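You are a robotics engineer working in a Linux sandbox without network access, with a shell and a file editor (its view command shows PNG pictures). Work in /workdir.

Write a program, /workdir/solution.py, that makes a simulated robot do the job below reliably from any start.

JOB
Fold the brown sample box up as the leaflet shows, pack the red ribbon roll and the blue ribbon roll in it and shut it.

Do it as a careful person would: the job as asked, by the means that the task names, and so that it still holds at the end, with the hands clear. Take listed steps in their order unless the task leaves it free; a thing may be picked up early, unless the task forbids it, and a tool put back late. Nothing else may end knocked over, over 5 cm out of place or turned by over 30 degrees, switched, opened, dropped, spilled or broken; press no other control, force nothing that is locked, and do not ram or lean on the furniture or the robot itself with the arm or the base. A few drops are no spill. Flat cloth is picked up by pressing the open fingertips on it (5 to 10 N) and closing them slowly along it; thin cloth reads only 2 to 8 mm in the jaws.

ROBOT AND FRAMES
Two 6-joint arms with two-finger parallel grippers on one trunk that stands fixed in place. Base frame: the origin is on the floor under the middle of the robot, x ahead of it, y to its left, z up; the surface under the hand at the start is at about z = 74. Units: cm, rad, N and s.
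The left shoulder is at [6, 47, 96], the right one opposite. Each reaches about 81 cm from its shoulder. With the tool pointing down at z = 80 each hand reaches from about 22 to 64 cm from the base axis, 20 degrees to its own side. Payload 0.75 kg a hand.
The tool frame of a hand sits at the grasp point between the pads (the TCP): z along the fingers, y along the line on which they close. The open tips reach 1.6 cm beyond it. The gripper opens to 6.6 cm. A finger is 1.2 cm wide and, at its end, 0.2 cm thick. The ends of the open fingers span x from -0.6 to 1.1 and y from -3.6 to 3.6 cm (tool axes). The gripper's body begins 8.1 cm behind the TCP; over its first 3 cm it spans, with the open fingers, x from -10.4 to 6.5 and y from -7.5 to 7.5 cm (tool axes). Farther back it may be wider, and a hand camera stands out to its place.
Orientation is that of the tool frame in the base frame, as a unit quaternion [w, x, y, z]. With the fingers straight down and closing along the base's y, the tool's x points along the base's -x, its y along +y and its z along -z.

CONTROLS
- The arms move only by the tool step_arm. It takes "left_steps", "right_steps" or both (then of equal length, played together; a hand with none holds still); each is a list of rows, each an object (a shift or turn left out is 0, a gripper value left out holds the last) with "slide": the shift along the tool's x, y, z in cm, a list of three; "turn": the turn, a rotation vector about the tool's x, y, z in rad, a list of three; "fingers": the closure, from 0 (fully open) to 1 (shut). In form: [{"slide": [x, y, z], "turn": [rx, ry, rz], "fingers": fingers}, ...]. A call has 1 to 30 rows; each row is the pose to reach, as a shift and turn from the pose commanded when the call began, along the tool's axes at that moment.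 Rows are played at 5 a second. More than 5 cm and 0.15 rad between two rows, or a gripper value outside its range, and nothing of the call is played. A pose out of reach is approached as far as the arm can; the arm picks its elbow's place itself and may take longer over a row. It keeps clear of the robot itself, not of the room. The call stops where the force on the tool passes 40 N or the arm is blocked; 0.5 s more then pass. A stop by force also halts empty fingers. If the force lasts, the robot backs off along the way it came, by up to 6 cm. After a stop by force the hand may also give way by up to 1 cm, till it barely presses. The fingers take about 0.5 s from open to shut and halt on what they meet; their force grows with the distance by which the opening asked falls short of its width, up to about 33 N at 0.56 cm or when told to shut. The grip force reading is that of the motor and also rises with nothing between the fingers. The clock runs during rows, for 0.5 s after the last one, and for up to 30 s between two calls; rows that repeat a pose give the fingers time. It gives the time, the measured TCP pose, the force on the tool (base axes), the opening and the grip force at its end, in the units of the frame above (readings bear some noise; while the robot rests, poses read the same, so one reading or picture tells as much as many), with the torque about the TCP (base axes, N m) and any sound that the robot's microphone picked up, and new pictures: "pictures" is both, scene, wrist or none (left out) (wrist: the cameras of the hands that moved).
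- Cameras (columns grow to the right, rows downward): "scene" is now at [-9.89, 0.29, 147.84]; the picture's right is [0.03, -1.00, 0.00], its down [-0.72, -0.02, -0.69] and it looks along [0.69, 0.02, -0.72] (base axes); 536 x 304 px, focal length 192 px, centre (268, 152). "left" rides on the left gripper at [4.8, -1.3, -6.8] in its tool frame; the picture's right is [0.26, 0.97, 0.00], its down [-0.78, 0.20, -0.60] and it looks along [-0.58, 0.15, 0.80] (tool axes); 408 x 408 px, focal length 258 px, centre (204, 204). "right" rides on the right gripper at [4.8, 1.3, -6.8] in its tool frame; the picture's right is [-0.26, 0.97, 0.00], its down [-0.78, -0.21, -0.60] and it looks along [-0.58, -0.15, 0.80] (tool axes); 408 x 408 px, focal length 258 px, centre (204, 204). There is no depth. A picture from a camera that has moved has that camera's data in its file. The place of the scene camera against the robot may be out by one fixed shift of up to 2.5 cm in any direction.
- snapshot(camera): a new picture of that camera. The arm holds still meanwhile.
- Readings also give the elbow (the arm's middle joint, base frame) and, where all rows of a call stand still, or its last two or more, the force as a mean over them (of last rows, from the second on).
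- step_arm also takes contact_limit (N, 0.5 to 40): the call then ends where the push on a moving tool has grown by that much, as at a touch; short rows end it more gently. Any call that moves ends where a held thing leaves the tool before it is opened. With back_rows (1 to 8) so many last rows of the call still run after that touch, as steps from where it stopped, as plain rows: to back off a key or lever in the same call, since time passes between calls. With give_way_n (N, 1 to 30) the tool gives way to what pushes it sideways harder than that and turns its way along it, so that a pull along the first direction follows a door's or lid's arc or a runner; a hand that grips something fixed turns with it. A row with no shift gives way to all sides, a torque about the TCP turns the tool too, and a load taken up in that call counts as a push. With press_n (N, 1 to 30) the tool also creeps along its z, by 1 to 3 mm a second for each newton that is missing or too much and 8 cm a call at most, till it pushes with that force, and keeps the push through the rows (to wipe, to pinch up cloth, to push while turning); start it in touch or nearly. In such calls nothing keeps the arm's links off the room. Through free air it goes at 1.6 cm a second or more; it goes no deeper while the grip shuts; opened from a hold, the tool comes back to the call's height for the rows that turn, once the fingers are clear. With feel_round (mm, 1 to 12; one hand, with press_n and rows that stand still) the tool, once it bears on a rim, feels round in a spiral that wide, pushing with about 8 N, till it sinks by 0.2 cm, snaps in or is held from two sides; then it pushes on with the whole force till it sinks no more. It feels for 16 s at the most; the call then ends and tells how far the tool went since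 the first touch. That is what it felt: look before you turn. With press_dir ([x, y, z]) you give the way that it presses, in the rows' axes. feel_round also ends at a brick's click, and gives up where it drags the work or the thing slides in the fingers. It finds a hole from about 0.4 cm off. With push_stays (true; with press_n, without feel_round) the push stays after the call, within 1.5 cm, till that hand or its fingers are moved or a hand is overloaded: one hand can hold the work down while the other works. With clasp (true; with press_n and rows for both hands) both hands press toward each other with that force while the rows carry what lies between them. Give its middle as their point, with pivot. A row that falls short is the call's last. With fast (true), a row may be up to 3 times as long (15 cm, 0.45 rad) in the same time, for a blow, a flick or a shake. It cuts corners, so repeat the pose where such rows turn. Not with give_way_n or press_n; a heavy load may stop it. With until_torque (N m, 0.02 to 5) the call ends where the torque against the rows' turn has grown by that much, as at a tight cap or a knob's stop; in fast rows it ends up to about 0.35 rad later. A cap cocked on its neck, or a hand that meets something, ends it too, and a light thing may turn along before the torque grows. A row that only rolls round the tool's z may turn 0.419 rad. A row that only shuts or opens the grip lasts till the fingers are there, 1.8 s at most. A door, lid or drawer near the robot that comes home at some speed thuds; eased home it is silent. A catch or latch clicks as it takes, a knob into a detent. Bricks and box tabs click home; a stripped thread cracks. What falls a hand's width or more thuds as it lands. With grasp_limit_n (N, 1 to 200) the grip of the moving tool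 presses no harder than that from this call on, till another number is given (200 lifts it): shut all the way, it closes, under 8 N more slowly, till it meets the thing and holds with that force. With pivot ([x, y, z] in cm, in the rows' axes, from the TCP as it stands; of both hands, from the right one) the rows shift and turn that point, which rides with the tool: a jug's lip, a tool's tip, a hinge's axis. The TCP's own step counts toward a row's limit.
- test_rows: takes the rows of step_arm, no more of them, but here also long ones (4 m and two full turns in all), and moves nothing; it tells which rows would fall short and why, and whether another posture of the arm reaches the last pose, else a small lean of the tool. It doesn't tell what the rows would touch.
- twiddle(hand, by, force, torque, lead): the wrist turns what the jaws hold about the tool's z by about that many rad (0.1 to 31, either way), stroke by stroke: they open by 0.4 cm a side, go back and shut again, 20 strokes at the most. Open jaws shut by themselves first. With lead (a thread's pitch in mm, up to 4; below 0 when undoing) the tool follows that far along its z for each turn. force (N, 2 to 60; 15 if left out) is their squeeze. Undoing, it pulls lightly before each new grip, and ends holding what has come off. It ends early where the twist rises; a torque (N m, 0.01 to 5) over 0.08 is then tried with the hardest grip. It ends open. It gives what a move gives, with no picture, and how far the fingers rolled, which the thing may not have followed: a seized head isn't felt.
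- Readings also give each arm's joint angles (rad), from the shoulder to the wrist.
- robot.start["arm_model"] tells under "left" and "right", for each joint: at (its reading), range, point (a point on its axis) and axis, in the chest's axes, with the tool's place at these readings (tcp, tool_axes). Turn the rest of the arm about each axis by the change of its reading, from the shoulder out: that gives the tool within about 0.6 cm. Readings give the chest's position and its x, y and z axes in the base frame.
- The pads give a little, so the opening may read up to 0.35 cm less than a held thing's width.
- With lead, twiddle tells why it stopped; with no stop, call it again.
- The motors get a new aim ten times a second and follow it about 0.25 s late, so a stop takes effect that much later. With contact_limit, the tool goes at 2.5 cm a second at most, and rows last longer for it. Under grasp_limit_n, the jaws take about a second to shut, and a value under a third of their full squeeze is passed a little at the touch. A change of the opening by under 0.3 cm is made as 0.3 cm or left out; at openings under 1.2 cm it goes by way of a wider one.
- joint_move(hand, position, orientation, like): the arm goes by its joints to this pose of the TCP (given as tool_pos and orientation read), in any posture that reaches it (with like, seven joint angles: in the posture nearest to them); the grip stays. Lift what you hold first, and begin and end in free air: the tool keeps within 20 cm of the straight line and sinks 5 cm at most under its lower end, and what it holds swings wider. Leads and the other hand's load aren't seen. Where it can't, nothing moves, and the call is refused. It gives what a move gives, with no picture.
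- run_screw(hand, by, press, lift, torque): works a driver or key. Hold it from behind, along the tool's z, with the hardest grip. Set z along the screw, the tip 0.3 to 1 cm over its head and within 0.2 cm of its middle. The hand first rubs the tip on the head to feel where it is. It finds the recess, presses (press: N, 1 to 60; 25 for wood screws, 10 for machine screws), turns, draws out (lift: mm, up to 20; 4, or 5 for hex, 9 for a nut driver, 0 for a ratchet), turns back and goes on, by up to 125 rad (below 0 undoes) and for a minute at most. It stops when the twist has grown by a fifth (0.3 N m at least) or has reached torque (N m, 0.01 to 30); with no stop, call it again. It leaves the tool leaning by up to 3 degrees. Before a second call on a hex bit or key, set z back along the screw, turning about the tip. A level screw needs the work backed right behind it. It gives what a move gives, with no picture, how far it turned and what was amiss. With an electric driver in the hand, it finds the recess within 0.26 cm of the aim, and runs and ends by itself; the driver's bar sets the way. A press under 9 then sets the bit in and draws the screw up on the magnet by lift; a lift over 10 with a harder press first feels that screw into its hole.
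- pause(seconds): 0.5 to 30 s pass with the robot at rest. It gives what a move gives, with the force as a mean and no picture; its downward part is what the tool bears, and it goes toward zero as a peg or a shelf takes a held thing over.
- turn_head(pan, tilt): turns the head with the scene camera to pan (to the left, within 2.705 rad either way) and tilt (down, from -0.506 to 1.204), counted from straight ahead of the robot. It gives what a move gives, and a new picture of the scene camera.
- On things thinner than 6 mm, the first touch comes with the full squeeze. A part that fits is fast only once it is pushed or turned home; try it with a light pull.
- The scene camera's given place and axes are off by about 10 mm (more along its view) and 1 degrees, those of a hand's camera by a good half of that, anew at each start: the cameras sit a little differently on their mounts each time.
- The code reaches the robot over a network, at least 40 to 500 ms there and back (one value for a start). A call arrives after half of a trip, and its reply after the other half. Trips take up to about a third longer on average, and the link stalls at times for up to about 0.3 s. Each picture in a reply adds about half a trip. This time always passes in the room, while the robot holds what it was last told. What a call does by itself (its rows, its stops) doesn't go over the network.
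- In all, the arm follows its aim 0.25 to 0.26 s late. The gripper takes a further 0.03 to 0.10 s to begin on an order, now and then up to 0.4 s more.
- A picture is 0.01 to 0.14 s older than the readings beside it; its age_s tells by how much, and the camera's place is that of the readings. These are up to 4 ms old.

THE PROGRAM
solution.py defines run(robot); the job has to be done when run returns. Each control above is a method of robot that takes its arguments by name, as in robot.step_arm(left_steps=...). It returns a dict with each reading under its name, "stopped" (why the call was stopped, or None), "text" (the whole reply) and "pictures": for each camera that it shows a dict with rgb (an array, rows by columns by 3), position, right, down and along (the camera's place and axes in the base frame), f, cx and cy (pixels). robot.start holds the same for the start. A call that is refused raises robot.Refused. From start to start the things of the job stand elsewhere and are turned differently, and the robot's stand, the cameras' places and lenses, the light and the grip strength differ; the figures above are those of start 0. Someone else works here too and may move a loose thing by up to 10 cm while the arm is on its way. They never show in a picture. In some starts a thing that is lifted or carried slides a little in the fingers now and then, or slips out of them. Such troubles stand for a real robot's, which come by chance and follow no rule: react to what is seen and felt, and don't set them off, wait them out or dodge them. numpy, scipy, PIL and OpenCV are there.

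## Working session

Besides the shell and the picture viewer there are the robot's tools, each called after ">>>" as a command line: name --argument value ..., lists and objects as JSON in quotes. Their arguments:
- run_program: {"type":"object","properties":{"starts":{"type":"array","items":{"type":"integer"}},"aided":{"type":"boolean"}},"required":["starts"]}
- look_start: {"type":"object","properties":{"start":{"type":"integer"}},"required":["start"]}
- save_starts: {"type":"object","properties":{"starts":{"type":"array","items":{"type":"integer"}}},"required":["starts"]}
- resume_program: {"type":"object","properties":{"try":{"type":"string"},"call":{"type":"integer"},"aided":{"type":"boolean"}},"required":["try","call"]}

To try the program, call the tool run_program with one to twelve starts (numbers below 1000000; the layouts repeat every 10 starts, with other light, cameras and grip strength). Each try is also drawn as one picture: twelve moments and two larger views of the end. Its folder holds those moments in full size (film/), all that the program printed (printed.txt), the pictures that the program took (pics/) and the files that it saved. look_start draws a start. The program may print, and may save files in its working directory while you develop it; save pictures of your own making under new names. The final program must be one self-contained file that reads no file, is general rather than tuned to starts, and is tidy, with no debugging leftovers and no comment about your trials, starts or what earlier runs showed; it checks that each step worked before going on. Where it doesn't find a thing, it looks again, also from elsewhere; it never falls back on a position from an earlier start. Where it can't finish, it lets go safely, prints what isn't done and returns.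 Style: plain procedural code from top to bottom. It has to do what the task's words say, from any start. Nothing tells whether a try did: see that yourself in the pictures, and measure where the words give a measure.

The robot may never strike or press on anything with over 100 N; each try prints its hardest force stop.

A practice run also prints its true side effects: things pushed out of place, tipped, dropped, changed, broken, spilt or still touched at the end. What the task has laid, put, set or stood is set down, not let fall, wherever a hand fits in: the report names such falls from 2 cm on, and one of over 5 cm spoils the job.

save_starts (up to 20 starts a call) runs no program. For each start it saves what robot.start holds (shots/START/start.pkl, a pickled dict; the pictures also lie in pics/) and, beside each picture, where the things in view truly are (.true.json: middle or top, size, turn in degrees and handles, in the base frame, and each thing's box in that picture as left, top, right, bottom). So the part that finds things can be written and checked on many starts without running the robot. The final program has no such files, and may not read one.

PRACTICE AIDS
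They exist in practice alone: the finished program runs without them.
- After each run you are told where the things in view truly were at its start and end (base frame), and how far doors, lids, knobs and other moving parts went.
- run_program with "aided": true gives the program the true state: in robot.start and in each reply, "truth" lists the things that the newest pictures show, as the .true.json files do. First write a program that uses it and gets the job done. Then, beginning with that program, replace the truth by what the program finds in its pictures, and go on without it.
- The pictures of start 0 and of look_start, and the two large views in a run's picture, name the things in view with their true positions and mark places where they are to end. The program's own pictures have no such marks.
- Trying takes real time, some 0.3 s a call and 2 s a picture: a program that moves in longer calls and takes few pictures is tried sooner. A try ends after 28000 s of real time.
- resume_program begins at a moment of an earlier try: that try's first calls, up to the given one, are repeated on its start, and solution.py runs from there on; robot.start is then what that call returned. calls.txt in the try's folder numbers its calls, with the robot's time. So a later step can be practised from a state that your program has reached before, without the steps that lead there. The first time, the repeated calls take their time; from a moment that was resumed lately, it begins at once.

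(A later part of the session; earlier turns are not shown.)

>>> run_program --starts '[15,18,19,10,16]' --aided true

```text
start 15: the program ran to its end; ended at 2125 s after 1313 calls; force stops 4, the hardest at 40 N; side effects: none; picture: runs/074_start15/film.png
truly, at the start (base frame, cm): brown sample box middle [46.3, -1.5, 74.1], turned -168.0 degrees; ribbon roll middle [42.6, 33.1, 74.9], turned -101.0 degrees; brown sample box inside top [46.4, -1.6, 74.3], turned -168.0 degrees; ribbon roll middle [51.7, 28.6, 74.9], turned -58.0 degrees; brown sample box right side middle [36.4, -3.6, 74.1], turned to -0.0 degrees (shut 90.0, open 0.0); brown sample box right back ear middle [38.7, -13.9, 74.1], turned to 0.0 degrees (shut 90.0, open 0.0); brown sample box right front ear middle [34.2, 6.9, 74.1], turned to -0.0 degrees (shut 90.0, open 0.0); brown sample box back wall middle [48.6, -11.9, 74.1], turned to -0.0 degrees (shut 90.0, open 0.0); brown sample box front wall middle [44.1, 8.9, 74.1], turned to -0.0 degrees (shut 90.0, open 0.0); brown sample box wall top middle [43.5, 11.6, 74.1], turned to -0.0 degrees (shut 90.0, open 0.0); brown sample box right lid wing middle [41.9, -24.0, 74.1], turned to 0.0 degrees (shut 90.0, open 0.0); brown sample box inner wall middle [42.9, 14.3, 74.1], turned to 0.0 degrees (shut 90.0, open 0.0); brown sample box left side middle [56.2, 0.7, 74.1], turned to -0.0 degrees (shut 90.0, open 0.0); brown sample box lid middle [50.7, -21.7, 74.1], turned to 0.0 degrees (shut 90.0, open 0.0); brown sample box left back ear middle [58.4, -9.7, 74.1], turned to 0.0 degrees (shut 90.0, open 0.0); brown sample box left front ear middle [53.9, 11.2, 74.1], turned to -0.0 degrees (shut 90.0, open 0.0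)
truly, at the end (base frame, cm): brown sample box middle [51.2, 10.8, 74.1], turned 172.0 degrees; ribbon roll middle [54.8, 11.5, 75.2], turned -122.0 degrees; brown sample box inside top [51.2, 10.6, 74.3], turned 172.0 degrees; ribbon roll middle [48.0, 12.4, 75.2], turned 105.0 degrees; brown sample box wall top middle [52.3, 18.6, 79.1], turned to 88.8 degrees (shut 90.0, open 0.0); brown sample box right side middle [43.7, 11.9, 76.6], turned to 91.6 degrees (shut 90.0, open 0.0); brown sample box front wall middle [52.4, 18.9, 76.6], turned to 89.4 degrees (shut 90.0, open 0.0); brown sample box inner wall middle [52.3, 18.2, 76.6], turned to 90.4 degrees (shut 90.0, open 0.0); brown sample box right lid wing middle [43.1, 3.6, 85.5], turned to 95.3 degrees (shut 90.0, open 0.0); brown sample box lid flap middle [50.2, 3.9, 93.1], turned to 78.2 degrees (shut 90.0, open 0.0); brown sample box right back ear middle [45.3, 3.7, 76.5], turned to 88.3 degrees (shut 90.0, open 0.0); brown sample box lid middle [49.8, 0.7, 85.5], turned to 48.9 degrees (shut 90.0, open 0.0); brown sample box left side middle [58.7, 9.7, 76.6], turned to 91.5 degrees (shut 90.0, open 0.0); brown sample box left lid wing middle [57.0, 1.6, 85.5], turned to 96.1 degrees (shut 90.0, open 0.0); brown sample box back wall middle [49.8, 1.1, 76.0], turned to 49.8 degrees (shut 90.0, open 0.0); brown sample box left back ear middle [54.9, 2.3, 76.5], turned to 88.3 degrees (shut 90.0, open 0.0)
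truly, parts that move: brown sample box right side turns from 90 (shut) to 0 (open) degrees: -0 at the start, -0 to 145.7 on the way, 91.6 at the end; brown sample box right back ear turns from 90 (shut) to 0 (open) degrees: 0 at the start, -26.1 to 152.9 on the way, 88.3 at the end; brown sample box right front ear turns from 90 (shut) to 0 (open) degrees: -0 at the start, -26.1 to 163.8 on the way, 89.6 at the end; brown sample box back wall turns from 90 (shut) to 0 (open) degrees: -0 at the start, -1.3 to 90.5 on the way, 49.8 at the end; brown sample box front wall turns from 90 (shut) to 0 (open) degrees: -0 at the start, -0.4 to 93.8 on the way, 89.4 at the end; brown sample box wall top turns from 90 (shut) to 0 (open) degrees: -0 at the start, -3.7 to 89.2 on the way, 88.8 at the end; brown sample box right lid wing turns from 90 (shut) to 0 (open) degrees: 0 at the start, 0 to 167.6 on the way, 95.3 at the end; brown sample box inner wall turns from 90 (shut) to 0 (open) degrees: 0 at the start, -0.2 to 121.5 on the way, 90.4 at the end
Stopped: the lid is not shut - not done: shut box

start 18: the program ran to its end; ended at 1891 s after 1248 calls; force stops 4, the hardest at 40 N; side effects: none; picture: runs/074_start18/film.png
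truly, at the start (base frame, cm): brown sample box middle [41.0, 6.5, 74.1], turned 152.0 degrees; ribbon roll middle [36.6, 31.9, 74.9], turned -87.0 degrees; brown sample box inside top [41.0, 6.4, 74.3], turned 152.0 degrees; ribbon roll middle [45.5, 30.8, 74.9], turned -114.0 degrees; brown sample box right front ear middle [37.1, 20.7, 74.1], turned to -0.0 degrees (shut 90.0, open 0.0); brown sample box inner wall middle [48.6, 20.8, 74.1], turned to 0.0 degrees (shut 90.0, open 0.0); brown sample box wall top middle [47.3, 18.4, 74.1], turned to -0.0 degrees (shut 90.0, open 0.0); brown sample box right side middle [32.1, 11.2, 74.1], turned to -0.0 degrees (shut 90.0, open 0.0); brown sample box front wall middle [46.0, 15.9, 74.1], turned to -0.0 degrees (shut 90.0, open 0.0); brown sample box lid flap middle [26.8, -20.3, 74.1], turned to 0.0 degrees (shut 90.0, open 0.0); brown sample box right back ear middle [27.2, 1.9, 74.1], turned to 0.0 degrees (shut 90.0, open 0.0)
truly, at the end (base frame, cm): brown sample box middle [46.5, 3.9, 74.1], turned 170.0 degrees; ribbon roll middle [43.3, 5.9, 75.2], turned 67.0 degrees; brown sample box right front ear middle [43.1, 12.4, 76.7], turned to 89.6 degrees (shut 90.0, open 0.0); brown sample box wall top middle [47.8, 11.6, 79.1], turned to 77.7 degrees (shut 90.0, open 0.0); brown sample box lid flap middle [47.6, 10.7, 79.6], turned to 91.8 degrees (shut 90.0, open 0.0); brown sample box front wall middle [47.8, 11.9, 76.6], turned to 89.5 degrees (shut 90.0, open 0.0); brown sample box right lid wing middle [39.5, 4.8, 78.5], turned to 95.4 degrees (shut 90.0, open 0.0); brown sample box right side middle [38.9, 5.2, 76.6], turned to 88.7 degrees (shut 90.0, open 0.0); brown sample box lid middle [46.3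, 3.0, 80.3], turned to 83.7 degrees (shut 90.0, open 0.0); brown sample box left side middle [54.1, 2.6, 76.6], turned to 88.7 degrees (shut 90.0, open 0.0); brown sample box back wall middle [45.1, -4.3, 76.6], turned to 86.6 degrees (shut 90.0, open 0.0)
truly, parts that move: brown sample box right front ear turns from 90 (shut) to 0 (open) degrees: -0 at the start, -29.2 to 163.3 on the way, 89.6 at the end; brown sample box inner wall turns from 90 (shut) to 0 (open) degrees: 0 at the start, -0.2 to 120.7 on the way, 101.3 at the end; brown sample box wall top turns from 90 (shut) to 0 (open) degrees: -0 at the start, -3.7 to 88.5 on the way, 77.7 at the end; brown sample box right side turns from 90 (shut) to 0 (open) degrees: -0 at the start, -0 to 147.3 on the way, 88.7 at the end; brown sample box front wall turns from 90 (shut) to 0 (open) degrees: -0 at the start, -0.2 to 94.3 on the way, 89.5 at the end; brown sample box lid flap turns from 90 (shut) to 0 (open) degrees: 0 at the start, 0 to 139.5 on the way, 91.8 at the end; brown sample box right back ear turns from 90 (shut) to 0 (open) degrees: 0 at the start, -29.2 to 153.4 on the way, 89.3 at the end; brown sample box left lid wing turns from 90 (shut) to 0 (open) degrees: 0 at the start, 0 to 166.1 on the way, 94.9 at the end
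The box is folded, packed and shut.

start 19: the program ran to its end; ended at 1835 s after 1151 calls; force stops 1, the hardest at 40 N; side effects: none; picture: runs/074_start19/film.png
truly, at the start (base frame, cm): brown sample box middle [39.8, 1.6, 74.1], turned 152.0 degrees; ribbon roll middle [46.2, 28.6, 74.9], turned -93.0 degrees; brown sample box inside top [39.7, 1.5, 74.3], turned 152.0 degrees; ribbon roll middle [58.6, 27.8, 74.9], turned -54.0 degrees; brown sample box right front ear middle [36.0, 15.9, 74.1], turned to -0.0 degrees (shut 90.0, open 0.0); brown sample box right back ear middle [25.9, -2.8, 74.1], turned to 0.0 degrees (shut 90.0, open 0.0); brown sample box right side middle [30.9, 6.5, 74.1], turned to -0.0 degrees (shut 90.0, open 0.0); brown sample box inner wall middle [47.5, 15.8, 74.1], turned to -0.0 degrees (shut 90.0, open 0.0); brown sample box back wall middle [34.7, -7.7, 74.1], turned to -0.0 degrees (shut 90.0, open 0.0); brown sample box wall top middle [46.2, 13.4, 74.1], turned to -0.0 degrees (shut 90.0, open 0.0); brown sample box front wall middle [44.9, 11.0, 74.1], turned to -0.0 degrees (shut 90.0, open 0.0); brown sample box right lid wing middle [21.8, -12.5, 74.1], turned to 0.0 degrees (shut 90.0, open 0.0); brown sample box lid middle [29.9, -16.6, 74.1], turned to 0.0 degrees (shut 90.0, open 0.0); brown sample box left back ear middle [43.6, -12.5, 74.1], turned to 0.0 degrees (shut 90.0, open 0.0); brown sample box left side middle [48.7, -3.2, 74.1], turned to -0.0 degrees (shut 90.0, open 0.0); brown sample box left lid wing middle [37.7, -21.2, 74.1], turned to 0.0 degrees (shut 90.0, open 0.0)
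truly, at the end (base frame, cm): brown sample box middle [45.0, 9.1, 74.1], turned 180.0 degrees; ribbon roll middle [41.8, 10.7, 75.2], turned 73.0 degrees; brown sample box inside top [45.0, 9.0, 74.3], turned 180.0 degrees; ribbon roll middle [48.5, 10.6, 75.2], turned -54.0 degrees; brown sample box wall top middle [45.1, 17.0, 79.1], turned to 77.3 degrees (shut 90.0, open 0.0); brown sample box front wall middle [45.1, 17.3, 76.6], turned to 89.6 degrees (shut 90.0, open 0.0); brown sample box inner wall middle [45.1, 16.6, 76.8], turned to 101.7 degrees (shut 90.0, open 0.0); brown sample box right side middle [37.4, 9.2, 76.6], turned to 89.0 degrees (shut 90.0, open 0.0); brown sample box lid flap middle [45.0, 1.7, 92.9], turned to 77.5 degrees (shut 90.0, open 0.0); brown sample box right lid wing middle [37.9, 0.6, 85.3], turned to 95.1 degrees (shut 90.0, open 0.0); brown sample box left side middle [52.8, 9.1, 76.6], turned to 88.5 degrees (shut 90.0, open 0.0); brown sample box lid middle [45.0, -1.4, 85.2], turned to 53.1 degrees (shut 90.0, open 0.0); brown sample box right back ear middle [40.0, 1.1, 76.6], turned to 85.6 degrees (shut 90.0, open 0.0); brown sample box left lid wing middle [52.4, 0.4, 85.3], turned to 84.5 degrees (shut 90.0, open 0.0); brown sample box back wall middle [45.0, -0.8, 75.9], turned to 45.1 degrees (shut 90.0, open 0.0); brown sample box left back ear middle [50.0, 1.0, 76.7], turned to 85.2 degrees (shut 90.0, open 0.0)
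truly, parts that move: brown sample box right front ear turns from 90 (shut) to 0 (open) degrees: -0 at the start, -11.8 to 165.7 on the way, 89.6 at the end; brown sample box right back ear turns from 90 (shut) to 0 (open) degrees: 0 at the start, -11.8 to 149.9 on the way, 85.6 at the end; brown sample box right side turns from 90 (shut) to 0 (open) degrees: -0 at the start, -0 to 140.2 on the way, 89 at the end; brown sample box inner wall turns from 90 (shut) to 0 (open) degrees: -0 at the start, -0.1 to 123.7 on the way, 101.7 at the end; brown sample box back wall turns from 90 (shut) to 0 (open) degrees: -0 at the start, -1.2 to 90.5 on the way, 45.1 at the end; brown sample box wall top turns from 90 (shut) to 0 (open) degrees: -0 at the start, -3.4 to 92.4 on the way, 77.3 at the end; brown sample box front wall turns from 90 (shut) to 0 (open) degrees: -0 at the start, -0.4 to 92.8 on the way, 89.6 at the end; brown sample box right lid wing turns from 90 (shut) to 0 (open) degrees: 0 at the start, 0 to 169.2 on the way, 95.1 at the end
Stopped: the lid is not shut - not done: shut box

start 10: the program ran to its end; ended at 1045 s after 577 calls; force stops 1, the hardest at 40 N; side effects: none; picture: runs/074_start10/film.png
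truly, at the start (base frame, cm): brown sample box middle [32.7, -18.6, 74.1], turned 151.0 degrees; ribbon roll middle [52.2, 0.3, 74.9], turned -117.0 degrees; brown sample box inside top [32.6, -18.7, 74.3], turned 151.0 degrees; ribbon roll middle [56.9, -10.1, 74.9], turned -171.0 degrees; brown sample box left back ear middle [36.4, -32.7, 74.1], turned to 0.0 degrees (shut 90.0, open 0.0); brown sample box left side middle [41.5, -23.5, 74.1], turned to -0.0 degrees (shut 90.0, open 0.0); brown sample box back wall middle [27.5, -27.9, 74.1], turned to -0.0 degrees (shut 90.0, open 0.0); brown sample box left lid wing middle [30.5, -41.4, 74.1], turned to 0.0 degrees (shut 90.0, open 0.0); brown sample box lid middle [22.7, -36.7, 74.1], turned to 0.0 degrees (shut 90.0, open 0.0); brown sample box left front ear middle [46.7, -14.1, 74.1], turned to -0.0 degrees (shut 90.0, open 0.0); brown sample box front wall middle [37.8, -9.3, 74.1], turned to -0.0 degrees (shut 90.0, open 0.0); box leaflet middle [60.8, -47.5, 87.3], turned -147.0 degrees; brown sample box right side middle [23.8, -13.7, 74.1], turned to -0.0 degrees (shut 90.0, open 0.0); brown sample box wall top middle [39.2, -6.8, 74.1], turned to -0.0 degrees (shut 90.0, open 0.0); brown sample box lid flap middle [18.0, -45.2, 74.1], turned to 0.0 degrees (shut 90.0, open 0.0); brown sample box inner wall middle [40.5, -4.4, 74.1], turned to 0.0 degrees (shut 90.0, open 0.0)
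truly, at the end (base frame, cm): brown sample box middle [42.6, -9.8, 74.2], turned 152.0 degrees; ribbon roll middle [53.6, 16.3, 74.9], turned -72.0 degrees; brown sample box inside top [42.5, -9.9, 74.3], turned 152.0 degrees; ribbon roll middle [60.4, -23.7, 74.9], turned 144.0 degrees; brown sample box lid flap middle [28.5, -36.7, 74.2], turned to 0.1 degrees (shut 90.0, open 0.0); brown sample box lid middle [33.0, -28.1, 74.1], turned to 0.0 degrees (shut 90.0, open 0.0); brown sample box left lid wing middle [40.9, -32.6, 74.2], turned to 0.2 degrees (shut 90.0, open 0.0); brown sample box right lid wing middle [24.8, -24.2, 74.2], turned to 0.2 degrees (shut 90.0, open 0.0); brown sample box left back ear middle [43.7, -19.7, 77.2], turned to 80.2 degrees (shut 90.0, open 0.0); brown sample box back wall middle [37.7, -19.2, 74.2], turned to -0.0 degrees (shut 90.0, open 0.0); brown sample box right back ear middle [33.8, -14.6, 77.1], turned to 78.4 degrees (shut 90.0, open 0.0); box leaflet middle [60.8, -47.5, 87.3], turned -147.0 degrees; brown sample box right front ear middle [40.1, 3.6, 76.5], turned to -3.6 degrees (shut 90.0, open 0.0); brown sample box left side middle [49.9, -13.6, 76.5], turned to 75.8 degrees (shut 90.0, open 0.0); brown sample box right side middle [35.3, -6.0, 76.6], turned to 78.4 degrees (shut 90.0, open 0.0); brown sample box inner wall middle [49.4, 3.4, 76.4], turned to 59.3 degrees (shut 90.0, open 0.0)
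truly, parts that move: brown sample box left back ear turns from 90 (shut) to 0 (open) degrees: 0 at the start, -14.4 to 154.8 on the way, 80.2 at the end; brown sample box left side turns from 90 (shut) to 0 (open) degrees: -0 at the start, -0 to 141.5 on the way, 75.8 at the end; brown sample box back wall turns from 90 (shut) to 0 (open) degrees: -0 at the start, -0.2 to 0.6 on the way, -0 at the end; brown sample box left lid wing turns from 90 (shut) to 0 (open) degrees: 0 at the start, 0 to 0.2 on the way, 0.2 at the end; brown sample box lid turns from 90 (shut) to 0 (open) degrees: 0 at the start, -0.3 to 0.2 on the way, 0 at the end; brown sample box left front ear turns from 90 (shut) to 0 (open) degrees: -0 at the start, -14.4 to 0.1 on the way, 0.1 at the end; brown sample box front wall turns from 90 (shut) to 0 (open) degrees: -0 at the start, -1.5 to 1 on the way, 0.1 at the end; brown sample box right side turns from 90 (shut) to 0 (open) degrees: -0 at the start, -0 to 147.2 on the way, 78.4 at the end
Stopped: the right front ear is not folded - not done: fold ears, fold front, fold lid edges, fold back wall, pack rolls, shut box

start 16: the program ran to its end; ended at 1776 s after 1173 calls; force stops 2, the hardest at 40 N; side effects: none; picture: runs/074_start16/film.png
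truly, at the start (base frame, cm): brown sample box middle [41.6, -20.1, 74.1], turned 130.0 degrees; ribbon roll middle [46.8, 2.8, 74.9], turned -171.0 degrees; brown sample box inside top [41.5, -20.2, 74.3], turned 130.0 degrees; ribbon roll middle [61.0, -5.5, 74.9], turned -121.0 degrees; brown sample box back wall middle [33.5, -27.0, 74.1], turned to -0.0 degrees (shut 90.0, open 0.0); brown sample box left back ear middle [40.1, -34.6, 74.1], turned to 0.0 degrees (shut 90.0, open 0.0); brown sample box left side middle [48.1, -27.8, 74.1], turned to -0.0 degrees (shut 90.0, open 0.0); brown sample box lid middle [25.8, -33.5, 74.1], turned to 0.0 degrees (shut 90.0, open 0.0); brown sample box left lid wing middle [31.5, -40.6, 74.1], turned to 0.0 degrees (shut 90.0, open 0.0); brown sample box right back ear middle [27.0, -19.2, 74.1], turned to 0.0 degrees (shut 90.0, open 0.0); brown sample box right side middle [35.0, -12.4, 74.1], turned to -0.0 degrees (shut 90.0, open 0.0); brown sample box right front ear middle [43.2, -5.4, 74.1], turned to -0.0 degrees (shut 90.0, open 0.0); brown sample box front wall middle [49.7, -13.2, 74.1], turned to -0.0 degrees (shut 90.0, open 0.0); brown sample box left front ear middle [56.3, -20.8, 74.1], turned to -0.0 degrees (shut 90.0, open 0.0); box leaflet middle [61.7, -45.5, 87.3], turned -145.0 degrees; brown sample box right lid wing middle [19.7, -26.8, 74.1], turned to 0.0 degrees (shut 90.0, open 0.0)
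truly, at the end (base frame, cm): brown sample box middle [45.1, -3.2, 74.1], turned 178.0 degrees; ribbon roll middle [41.7, -1.6, 75.2], turned -103.0 degrees; brown sample box inside top [45.0, -3.4, 74.3], turned 178.0 degrees; ribbon roll middle [61.0, -5.5, 74.9], turned -121.0 degrees; brown sample box lid flap middle [44.2, -24.3, 90.7], turned to 47.3 degrees (shut 90.0, open 0.0); brown sample box right lid wing middle [37.3, -18.6, 83.9], turned to 93.4 degrees (shut 90.0, open 0.0); brown sample box lid middle [44.3, -20.2, 82.5], turned to 28.1 degrees (shut 90.0, open 0.0); brown sample box left lid wing middle [51.5, -19.2, 83.9], turned to 91.8 degrees (shut 90.0, open 0.0); brown sample box right back ear middle [39.7, -11.3, 76.7], turned to 81.3 degrees (shut 90.0, open 0.0); brown sample box wall top middle [45.4, 4.6, 79.1], turned to 79.1 degrees (shut 90.0, open 0.0); box leaflet middle [61.6, -50.6, 87.3], turned -137.0 degrees; brown sample box back wall middle [44.6, -13.6, 75.2], turned to 26.2 degrees (shut 90.0, open 0.0); brown sample box front wall middle [45.4, 4.9, 76.6], turned to 89.5 degrees (shut 90.0, open 0.0); brown sample box inner wall middle [45.4, 4.2, 76.8], turned to 99.9 degrees (shut 90.0, open 0.0); brown sample box left back ear middle [49.7, -11.7, 76.7], turned to 81.3 degrees (shut 90.0, open 0.0); brown sample box right side middle [37.3, -2.9, 76.6], turned to 88.6 degrees (shut 90.0, open 0.0)
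truly, parts that move: brown sample box back wall turns from 90 (shut) to 0 (open) degrees: -0 at the start, -1.8 to 63.6 on the way, 26.2 at the end; brown sample box left back ear turns from 90 (shut) to 0 (open) degrees: 0 at the start, -19.3 to 152.9 on the way, 81.3 at the end; brown sample box left side turns from 90 (shut) to 0 (open) degrees: -0 at the start, -0 to 143.3 on the way, 88.6 at the end; brown sample box lid turns from 90 (shut) to 0 (open) degrees: 0 at the start, -1 to 61.9 on the way, 28.1 at the end; brown sample box left lid wing turns from 90 (shut) to 0 (open) degrees: 0 at the start, 0 to 166.5 on the way, 91.8 at the end; brown sample box right back ear turns from 90 (shut) to 0 (open) degrees: 0 at the start, -24.6 to 153.7 on the way, 81.3 at the end; brown sample box right side turns from 90 (shut) to 0 (open) degrees: -0 at the start, -0 to 145.2 on the way, 88.6 at the end; brown sample box right front ear turns from 90 (shut) to 0 (open) degrees: -0 at the start, -24.6 to 162.1 on the way, 89.6 at the end
Stopped: the blue roll is not packed - not done: pack rolls, shut box
```

```bash
cd /workdir && ls && cat mk.sh && wc -l lib.py motion.py box.py see.py look.py steps.py front.py lid.py pack.py main.py hook.py && ls -d tries/* 2>/dev/null | tail -20
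```

```text
an.py
ba.py
box.py
cal.py
cs.py
dev.py
dev.txt
dv.py
e1.py
e2.py
e3.py
e4.py
e5.py
e6.py
e7.py
ed.py
fing.py
fm.py
front.py
hook.py
k1.py
lg.py
lg2.py
lib.py
lid.py
look.py
m1.py
m2.py
m3.py
m4.py
m5.py
m6.py
main.py
mk.sh
mock.py
mont.py
motion.py
o1.py
o2.py
o3.py
o4.py
o5.py
o6.py
o7.py
off.py
old
pack.py
pics
rr.py
runs
rv.py
s1.py
s2.py
see.py
shots
sol_study.py
solution.py
st1.txt
st2.txt
start0
steps.py
study.py
t1.py
top.py
top2.py
top3.py
tpl.pkl
tru.py
v
v1.py
v2.py
v3.py
v4.py
v5.py
v6.py
v7.py
v8.py
vw.py
x1.py
x2.py
x3.py
x4.py
x5.py
x6.py
x7.py
#!/bin/sh
cat lib.py motion.py box.py see.py look.py steps.py front.py lid.py pack.py main.py hook.py $1 > solution.py && python -c "import ast;ast.parse(open('solution.py').read())"
  167 lib.py
  183 motion.py
  106 box.py
  278 see.py
  308 look.py
  323 steps.py
  248 front.py
  204 lid.py
  107 pack.py
  130 main.py
  102 hook.py
 2156 total
```

```bash
cd /workdir && cat lid.py && cat main.py && cat hook.py
```

```text
# ---------------------------------------------------------------- back wall and lid

LID = 'back wall', 'lid', 'lid flap', 'left lid wing', 'right lid wing'
AJAR = 62           # the lid's crease while the flap is pushed in
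TUCKED = 107        # the flap's crease while its edge passes the front wall
EASED = 25          # the flap is bent back so far, so that it springs against the inner wall and holds the lid shut
CLOSING = (5.7, 13.5, 37), (5.7, 11, 42), (5.7, 8.45, 46), (4.6, 8.45, 46), (3.55, 8.45, 46)     # fingertip and lean


def plan_tray_hold(h):
    """Shut fingers on the floor of the finished tray, leaning out over its front wall."""
    obstacles, choices = work_balls(), []
    for point in (at(0, y, CARD) for y in (1.5, 3)):
        for lean in (15, 22, 29, 36):
            for swing_by in (-50, -25, 0, 25, 50):
                for turn in (0, 90, 180, 270):
                    R = about(UP, swing_by) @ about(way(1, 0), lean) @ frame(-UP, about(UP, turn) @ way(0, 1))
                    margin = comfort(h, [(point, R)], 0, obstacles)
                    if margin > 0:
                        balls = arm_balls(h, solve(h, point, R), 0)
                        margin = min(margin, 1, 2 * ball_gap(balls[balls[:, 3] > 1.2], obstacles))
                        ahead, above = (balls[:, :3] - at(0, 8.15)) @ way(0, -1), balls[:, 2] - TABLE - 5
                        far = np.hypot(ahead, above)
                        slope = np.degrees(np.arctan2(above, ahead) + np.arcsin(np.minimum(balls[:, 3] / far, 1)))
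                        free = 164 - slope[far < 18 + balls[:, 3]].max()
                        choices.append(option(margin, h=h, pose=(point, R), balls=balls))
                        choices[-1].score += min(free, 130) / 20
    return best_of(choices)


def plan_lift(hold):
    """Take the flap by its faces and lead it up till the back wall stands, then halfway back."""
    h, obstacles, choices = OTHER[hold.h], work_balls(LID), []
    now = [S.angles[name] for name in LID[:3]]
    spots = [spot('lid flap', zip(LID, state), 0, 30.3) for state in [*np.linspace(now, (72, 0, EASED), 7), (30, 10, 52)]]
    for x in (-2, 0, 2):
        for tilt in (-30, -15, 0, 15, 30):
            for flip in (1, -1):
                poses = [(point + way(x, 0), about(R[:, 2], tilt) @ frame(-R[:, 1], flip * R[:, 2])) for point, R in spots]
                margin = comfort(h, poses, 2, obstacles, hold.balls)
                choices.append(option(margin, (tilt / 60) ** 2 + abs(x) / 10, h=h, poses=poses))
    return best_of(choices)


def plan_push(h, other, now, closing=False):
    """One open finger pushes the lid over till the back wall stands. For closing it then slides down the lid,
    and the second finger comes up against the back wall."""
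    obstacles, choices, fingers = work_balls(LID), [], []
    for state in [now - (4, 6), *np.linspace(now, (90, min(now[1] + 14, 56)), 5)[1:]]:
        if sum(state) < 80:
            fingers.append((spot('lid', zip(LID, state), 0, 28.3, -.2)[0] - 2.5 * way(0, .2, 1), 35))
        else:
            fingers.append((spot('lid', zip(LID, state), 0, np.interp(sum(state), (95, 150), (25.7, 19.2)), -.15)[0], 35))
    if closing:
        fingers = fingers[:1] + [(point, lean) for point, lean in fingers[1:] if in_box(point)[1] > 6.7]
        fingers += [(at(0, y, z), lean) for y, z, lean in CLOSING]
    gaps = [np.clip((finger[2] - TABLE - 1.5) / .57, 0, FULL_GAP) for finger, _ in fingers]
    for tilt in (-30, -15, 0, 15, 30):
        for flip in (1, -1):
            poses = []
            for (finger, lean), opening in zip(fingers, gaps):
                R = about(way(-1, 0), lean) @ about(way(0, 1), tilt) @ frame(-UP, way(0, flip))
                poses.append((finger + flip * R[:, 1] * opening / 2, R))
            choices.append(option(comfort(h, poses, FULL_GAP, obstacles, other), (tilt / 60) ** 2, h=h, poses=poses, gaps=gaps))
    return best_of(choices)


def plan_backstop(h):
    """Open fingers that stand against the front wall."""
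    obstacles, choices = work_balls(LID), []
    for lean in (32, 40, 48):
        for flip in (1, -1):
            R = about(way(1, 0), lean) @ frame(-UP, way(flip, 0))
            pose = at(0, -8.35, 4.3) - .49 * R[:, 0] * np.sign(R[2, 0]), R
            choices.append(option(comfort(h, [pose], 5, obstacles), abs(lean - 40) / 40 + .3 * (R[2, 0] < 0), h=h, pose=pose))
    return best_of(choices)


def tuck_pose(R, lid, flap, opening, shift=0.):
    """The lower fingertip on the flap, the upper one over the lid."""
    point = spot('lid flap', zip(LID, (88, lid, flap)), 0, 31.3, -.05)[0]
    return astride(point + way(0, shift), R, way(0, 1), way(1, 0), 45, opening)


def press_pose(R, height, pitch, opening, shift=0.):
    """The upper fingertip on the lid."""
    return astride(at(0, shift - 4.4, height), R, way(0, -1), way(1, 0), pitch, opening)


def plan_tuck(h, other):
    obstacles, choices = work_balls(LID), []
    for tilt in (-30, -15, 0, 15, 30):
        for flip in (1, -1):
            R = about(way(0, 1), tilt) @ frame(-UP, way(0, flip))
            poses = [tuck_pose(R, 42, 30, 5), tuck_pose(R, AJAR, TUCKED, 4), tuck_pose(R, 80, TUCKED, 3.2),
                     press_pose(R, 7.5, 22, 5.5), press_pose(R, 5, 22, 5.5)]
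            choices.append(option(comfort(h, poses, 4, obstacles, other), (tilt / 50) ** 2, R=R))
    return best_of(choices)


def plan_shut(h, now):
    """This hand works at the front of the box, the other behind it."""
    stop = plan_backstop(h)
    if stop.margin > -1:
        stop.close = depend(stop, plan_push(OTHER[h], arm_balls(h, solve(h, *stop.pose), 5), now, True))
    if stop.margin > -1:
        rear = arm_balls(OTHER[h], solve(OTHER[h], *stop.close.poses[-1]), FULL_GAP)
        stop.tuck = depend(stop, plan_tuck(h, rear))
    return stop


def plan_lid():
    """A hold for raising the back wall, at a place where the lid can later be shut too."""
    choices = []
    for h in HANDS:
        hold = plan_tray_hold(h)
        hold.score = 2 * hold.margin
        if hold.margin > 0:
            for part in (plan_lift(hold), plan_push(OTHER[h], hold.balls, vec(20, 15)), plan_shut(h, vec(33, 17))):
                depend(hold, part)
        choices.append(hold)
    return best_of(choices)


def lift_lid():
    plan = feasible(plan_lift(held(plan_lid)))
    h, (tip, R) = plan.h, plan.poses[0]
    arrive(h, tip - 9 * R[:, 2], R)
    S.expected = {'back wall': 18, 'lid': 15, 'lid flap': 48}
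    follow(h, [(tip - 4 * R[:, 2], R), (tip, R)], 1.5, gaps=4.5)
    nudge(h, gaps=0, hold=4, grasp_limit_n=200)
    for pose in plan.poses[1:-1]:
        strive(h, *pose, 0, 1, 1.5)
    tip, R = plan.poses[-1]
    follow(h, [(tip, R)], 1.5)
    nudge(h, gaps=FULL_GAP, hold=2)
    follow(h, [(tip - 7 * R[:, 2], R)], 1.5)


def push_lid(plan):
    h, (tip, R) = plan.h, plan.poses[0]
    arrive(h, tip + way(0, 5, 8), R)
    follow(h, [(tip + way(0, 3), R), (tip, R)], 1.5, gaps=plan.gaps[0])
    for pose, opening in zip(plan.poses[1:], plan.gaps[1:]):
        strive(h, *pose, opening, 2, 2.5)


def lid_state():
    return vec(S.angles['back wall'], S.angles['lid'])


def raise_back_wall():
    hold = held(plan_lid)
    plan = feasible(plan_push(OTHER[hold.h], hold.balls, lid_state()))
    S.expected = {'back wall': 32, 'lid': 17}
    push_lid(plan)
    tip, R = tips(plan.h)
    follow(plan.h, [(tip + way(0, 5, 2), R), (tip + way(0, 14, 1), R)], 1.5)
    let_up()


def shut_lid():
    """One hand closes the lid most of the way and backs the box. The other pushes the flap in with one finger
    while its second finger brings the lid down."""
    plan = feasible(best_of([plan_shut(h, lid_state()) for h in HANDS]))
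    h, rear, (tip, R) = plan.h, plan.close.h, plan.pose
    arrive(h, tip + way(0, -3, 9), R)
    follow(h, [(tip + way(0, -2), R), (tip, R)], 1.5, gaps=5)
    S.busy, S.expected = {h}, {'back wall': 89, 'lid': 93, 'lid flap': 87}
    push_lid(plan.close)
    follow(h, [(tip + way(0, -3), R), (tip + way(0, -7, 4), R)], 1.5)
    R = plan.tuck.R

    def slack():
        """How far the finger behind the back wall has let the box go back."""
        point, turned = tips(rear)
        return (point - at(0, 8.3)) @ way(0, 1) + abs(turned[:, 1] @ way(0, 1)) * gap(rear) / 2

    flap = np.clip(S.angles['lid flap'], 20, 70)
    tip, turned = tuck_pose(R, 42, flap - 15, 5)
    follow(h, [(tip - 2 * turned[:, 2], turned)], 1.5)
    for lid, flap, opening in ((42, flap - 15, 5), (52, flap - 7, 5), (AJAR, flap, 5), (AJAR, (flap + 80) / 2, 5),
                               (AJAR, 80, 4.8), (AJAR, 96, 4.4)):
        strive(h, *tuck_pose(R, lid, flap, opening, slack()), opening, 2, 2.5)
    for further in (0, .35, .7, 1.05):
        strive(h, *tuck_pose(R, AJAR + 4, TUCKED, 3.6, slack() + further), 3.6, 3, 3)
        strive(h, *tuck_pose(R, 73, TUCKED, 3.2, slack() + further), 3.2, 2, 3)
        low = tuck_pose(R, 79, TUCKED, 3.2, slack() + further)
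        strive(h, *low, 3.2, 3, 3)
        if tips(h)[0][2] < low[0][2] + .6:
            break
    else:
        raise Upset
    shift = slack()
    for height, pitch, opening in ((7.6, 34, 3.2), (7.2, 22, 3.2), (7.2, 22, 5.5), (6.2, 22, 5.5), (5.1, 22, 5.5)):
        strive(h, *press_pose(R, height, pitch, opening, shift), opening, 2, 2)
    tip, R = tips(rear)
    follow(rear, [(tip + way(0, 2, 3), R), (tip + way(0, 6, 9), R)], 1)
    tip, R = tips(h)
    follow(h, [(tip + way(0, -1, 3), R), (tip + way(0, -4, 9), R)], 1)
    S.busy = set()
    call('pause', seconds=8)


# ---------------------------------------------------------------- the job

def attempt(action, *arguments):
    """One piece of work, and a look at what came of it. False if it was broken off."""
    try:
        action(*arguments)
        calm = True
    except Upset:
        withdraw()
        calm = False
    look()
    return calm


def fold(name, angle, tries, action, *arguments):
    """Repeat an action till that crease is seen to rest at this angle or more."""
    for _ in range(tries):
        if S.angles[name] < angle:
            attempt(action, *arguments)
    if S.angles[name] < angle:
        raise GiveUp('the %s is not folded' % name)


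def clear_work_place():
    goal = work_place()
    for colour in 3 * COLOURS:
        seek_roll(colour)
        if distance_to_work(S.rolls[colour], goal) < 5.2:
            attempt(set_aside, colour, goal)


def bring_to_work_place():
    for _ in range(4):
        goal = work_place()
        off = np.diff(places_between(S.place, goal, 2), axis=0)[0]
        if np.hypot(*off[:2]) < 2.5 and abs(off[2]) < .09:
            break
        clear_work_place()
        attempt(carry, goal)


def fold_sides():
    clear_work_place()
    for name in sorted(('left side', 'right side'), key=lambda name: -plan_stroke(name).score):
        fold(name, 55, 10, stroke, name)
        attempt(bend, name, 154)
        fold(name, 78, 3, bend, name, 158)
    fold('inner wall', 23, 8, stroke, 'inner wall')     # far enough to be gripped later
    bring_to_work_place()


def fold_ears():
    for end in ENDS:
        for side in SIDES:
            fold(ear_name(side, end), 66, 4, fold_ear, side, end)


def fold_front():
    for _ in range(5):
        fold('front wall', 28, 3, raise_front)
        attempt(let_up)
        for side in SIDES:
            attempt(erect, side)
        attempt(roll_over)
        if S.angles['front wall'] > 75 and (S.clicks >= 2 or S.angles['wall top'] + S.angles['inner wall'] > 150):
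            settle(dict.fromkeys(FRONT + ('left side', 'right side', 'left front ear', 'right front ear'), 90.))
            return
    raise GiveUp('the inner wall is not latched')


def fold_lid_edges():
    for name in LID[3:]:
        fold(name, 55, 10, stroke, name)
        fold(name, 88, 3, bend, name, 168)
        settle({name: S.angles[name]})
    fold('lid flap', 55, 10, stroke, 'lid flap')


def fold_back_wall():
    for _ in range(3):
        if sum(lid_state()) < 24 or S.angles['back wall'] < 9:
            attempt(lift_lid)
    attempt(raise_back_wall)
    fold('back wall', 21, 2, raise_back_wall)


def pack_rolls():
    for colour in 5 * COLOURS:
        if not packed(colour):
            attempt(pack, colour)
    for colour in COLOURS:
        if not packed(colour):
            raise GiveUp('the %s roll is not packed' % colour)


def shut_box():
    for _ in range(3):
        attempt(shut_lid)
        if sum(lid_state()) > 170:
            return
    raise GiveUp('the lid is not shut')


def begin(robot):
    S.robot, S.now = robot, robot.start
    S.arm = {h: read_arm(robot.start['arm_model'][h]) for h in HANDS}
    S.errors, S.known, S.white = np.zeros(30), np.eye(30), dict.fromkeys(CAMERAS, vec(150, 150, 150))
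    S.footing = S.elbow_room = np.full(CHART, 50.)
    S.place, S.angles, S.rolls = vec(42, 0, np.pi), dict.fromkeys(HINGES, 0.), {}
    S.expected, S.loose, S.busy, S.hold, S.laden, S.clicks = {}, set(), set(), None, None, 0
    for h in HANDS:
        take_stock(h)


STEPS = survey, fold_sides, fold_ears, fold_front, fold_lid_edges, fold_back_wall, pack_rolls, shut_box


def run(robot):
    begin(robot)
    for k, step in enumerate(STEPS):
        try:
            step()
        except (GiveUp, Upset, robot.Refused) as reason:
            withdraw()
            print('Stopped:', str(reason) or 'a hand met something', '- not done:',
                  ', '.join(left.__name__.replace('_', ' ') for left in STEPS[k:]))
            return
    print('The box is folded, packed and shut.')


# ================================================================ dev hook
import pickle, time, traceback, os
np.set_printoptions(precision=2, suppress=True, linewidth=170)
LOG=[]; D=SimpleNamespace(n=0,verbose=set(),file=None,depth=[],T={},t0=time.time())
SHORT={'left side':'LS','right side':'RS','left front ear':'LFE','right front ear':'RFE','left back ear':'LBE','right back ear':'RBE','front wall':'FW','wall top':'WT','inner wall':'IW','back wall':'BW','lid':'LID','left lid wing':'LW','right lid wing':'RW','lid flap':'FL'}
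def log(*a):
    if D.file is None: D.file=open('dev.txt','w')
    print(D.n,*a,file=D.file,flush=True)
_call=call
def call(name,**k):
    D.n+=1
    try: r=_call(name,**k)
    except S.robot.Refused as e:
        log('REFUSED',name,str(e)[:100]); raise
    LOG.append((D.n,name,k,r))
    if r.get('stopped') and 'left the tool' not in r['stopped']: log('STOP',D.depth[-1:],name,r['stopped'][:110])
    for key in r:
        if 'out of reach' in key: log('REACH',key)
    if r.get('heard'): log('HEARD',r['heard'])
    for t in r.get('truth',[]):
        n=t['name'].replace('brown sample box','').strip()
        D.T[n if 'roll' not in n else n+str(np.round(t['centre'][:2]))]=t
    return r
def inbox(p): return rz(S.place[2]).T@(p-at(0,0))
def brief(h,tag='',*cams):
    D.T={}
    for c in cams or ['scene']: call('snapshot',camera=c)
    T=D.T; p,R=tips(h); b=T.get('',{})
    log(' ',tag,h[0],inbox(p).round(1),'g%.1f'%gap(h),(rz(S.place[2]).T@vec(*S.now[h+'_force'])).round(0),'box',inbox(vec(*b['centre']))[:2].round(1) if b else '',b.get('tilt'),*['%s=%.0f'%(SHORT[n],T[n]['now']) for n in SHORT if n in T and n in S.expected])
def save():
    d={k:v for k,v in vars(S).items() if k!='robot'}
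    if S.hold: d['hold']=SimpleNamespace(**{**vars(S.hold),'kind':(S.hold.kind[0].__name__,S.hold.kind[1])})
    d['now']={k:v for k,v in S.now.items() if k!='pictures'}
    os.makedirs('st',exist_ok=True); pickle.dump(d,open('st_%d.pkl'%D.n,'wb'))
def restore(d,n):
    vars(S).update(pickle.load(open('/workdir/runs/%s/st_%d.pkl'%(d,n),'rb'))); D.n=n
    if S.hold: S.hold.kind=(globals()[S.hold.kind[0]],S.hold.kind[1])
_look=look
def look():
    old=dict(S.angles); D.T={}; t=time.process_time(); _look(); T=D.T; b=T.get('',{})
    e=np.r_[S.place[:2]-b['centre'][:2],(np.degrees(S.place[2])-b['yaw']+180)%360-180] if b else np.zeros(3)
    log('look t%.0f'%S.now['t'],'(%.1f %.1f %.0f)'%(*S.place[:2],np.degrees(S.place[2])),'e(%.1f %.1f %.0f)'%tuple(e),
        *['%s=%.0f'%(SHORT[n],S.angles[n])+('/%.0f'%T[n]['now'] if n in T else '') for n in SHORT if abs(S.angles[n]-old[n])>3 or n in T and abs(T[n]['now']-S.angles[n])>4],
        'cpu%.0f'%(time.process_time()-t))
    save()
def wrap(name,show=True):
    f=globals()[name]
    def g(*a,**k):
        if show: log(name,*[x for x in a if isinstance(x,(str,int,float,np.ndarray))])
        D.depth.append(name)
        try: return f(*a,**k)
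        except Upset:
            if show: log('UPSET in',name,[x.name+':%d'%x.lineno for x in traceback.extract_tb(__import__('sys').exc_info()[2])][-3:])
            raise
        finally: D.depth.pop()
    g.__name__=name; globals()[name]=g
for _n in 'stroke bend erect carry drag fold_ear raise_front roll_over lift_lid raise_back_wall shut_lid move_roll withdraw'.split(): wrap(_n)
_refine=refine
def refine(*a,**k):
    r=_refine(*a,**k)
    if len(a)>4: log('calibrated miss %.2f'%r[1],*[np.degrees(S.errors[CAMERAS[h]][6:]).round(1) for h in HANDS])
    return r
_moved=box_moved
def box_moved():
    r=_moved()
    if r: log('BOX MOVED')
    return r
_trace=trace
def trace(plan,path,press,hold=0,**k):
    _trace(plan,path,press,hold,**k)
    if hold: brief(plan.h,'bent: want %s got %.0f'%(np.round(path[-1],1),rolled(plan,tips(plan.h))))
_feasible=feasible
def feasible(plan):
    if plan.score<.6: log('  score %.1f margin %.1f'%(plan.score,plan.margin),getattr(plan,'h',''))
    return _feasible(plan)
_arrange=arrange
def arrange(p,*a):
    t=time.process_time(); r=_arrange(p,*a); t=time.process_time()-t
    if t>8: log('  arrange',p.__name__,'%.1f cpu%.0f'%(r.score,t))
    return r
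_strive=strive
def strive(h,*a,**k):
    r=_strive(h,*a,**k)
    if D.verbose&set(D.depth): brief(h,'%s short %.1f'%(inbox(a[0]).round(1),r))
    return r
def resume(d,n,*steps):
    r=S.robot; restore(d,n); S.robot=r
    try:
        for step in steps: step()
    except GiveUp as e: log('GIVE UP',e); withdraw()
_run=run
def run(robot):
    try:
        if 'test' in globals():
            robot.start.setdefault('chest position',[0,0,96]); S.robot=robot; test()
        else: _run(robot)
    except Exception:
        log(traceback.format_exc()); raise
    finally:
        log('end real %.0f'%(time.time()-D.t0)); pickle.dump(LOG,open('log.pkl','wb'))
```

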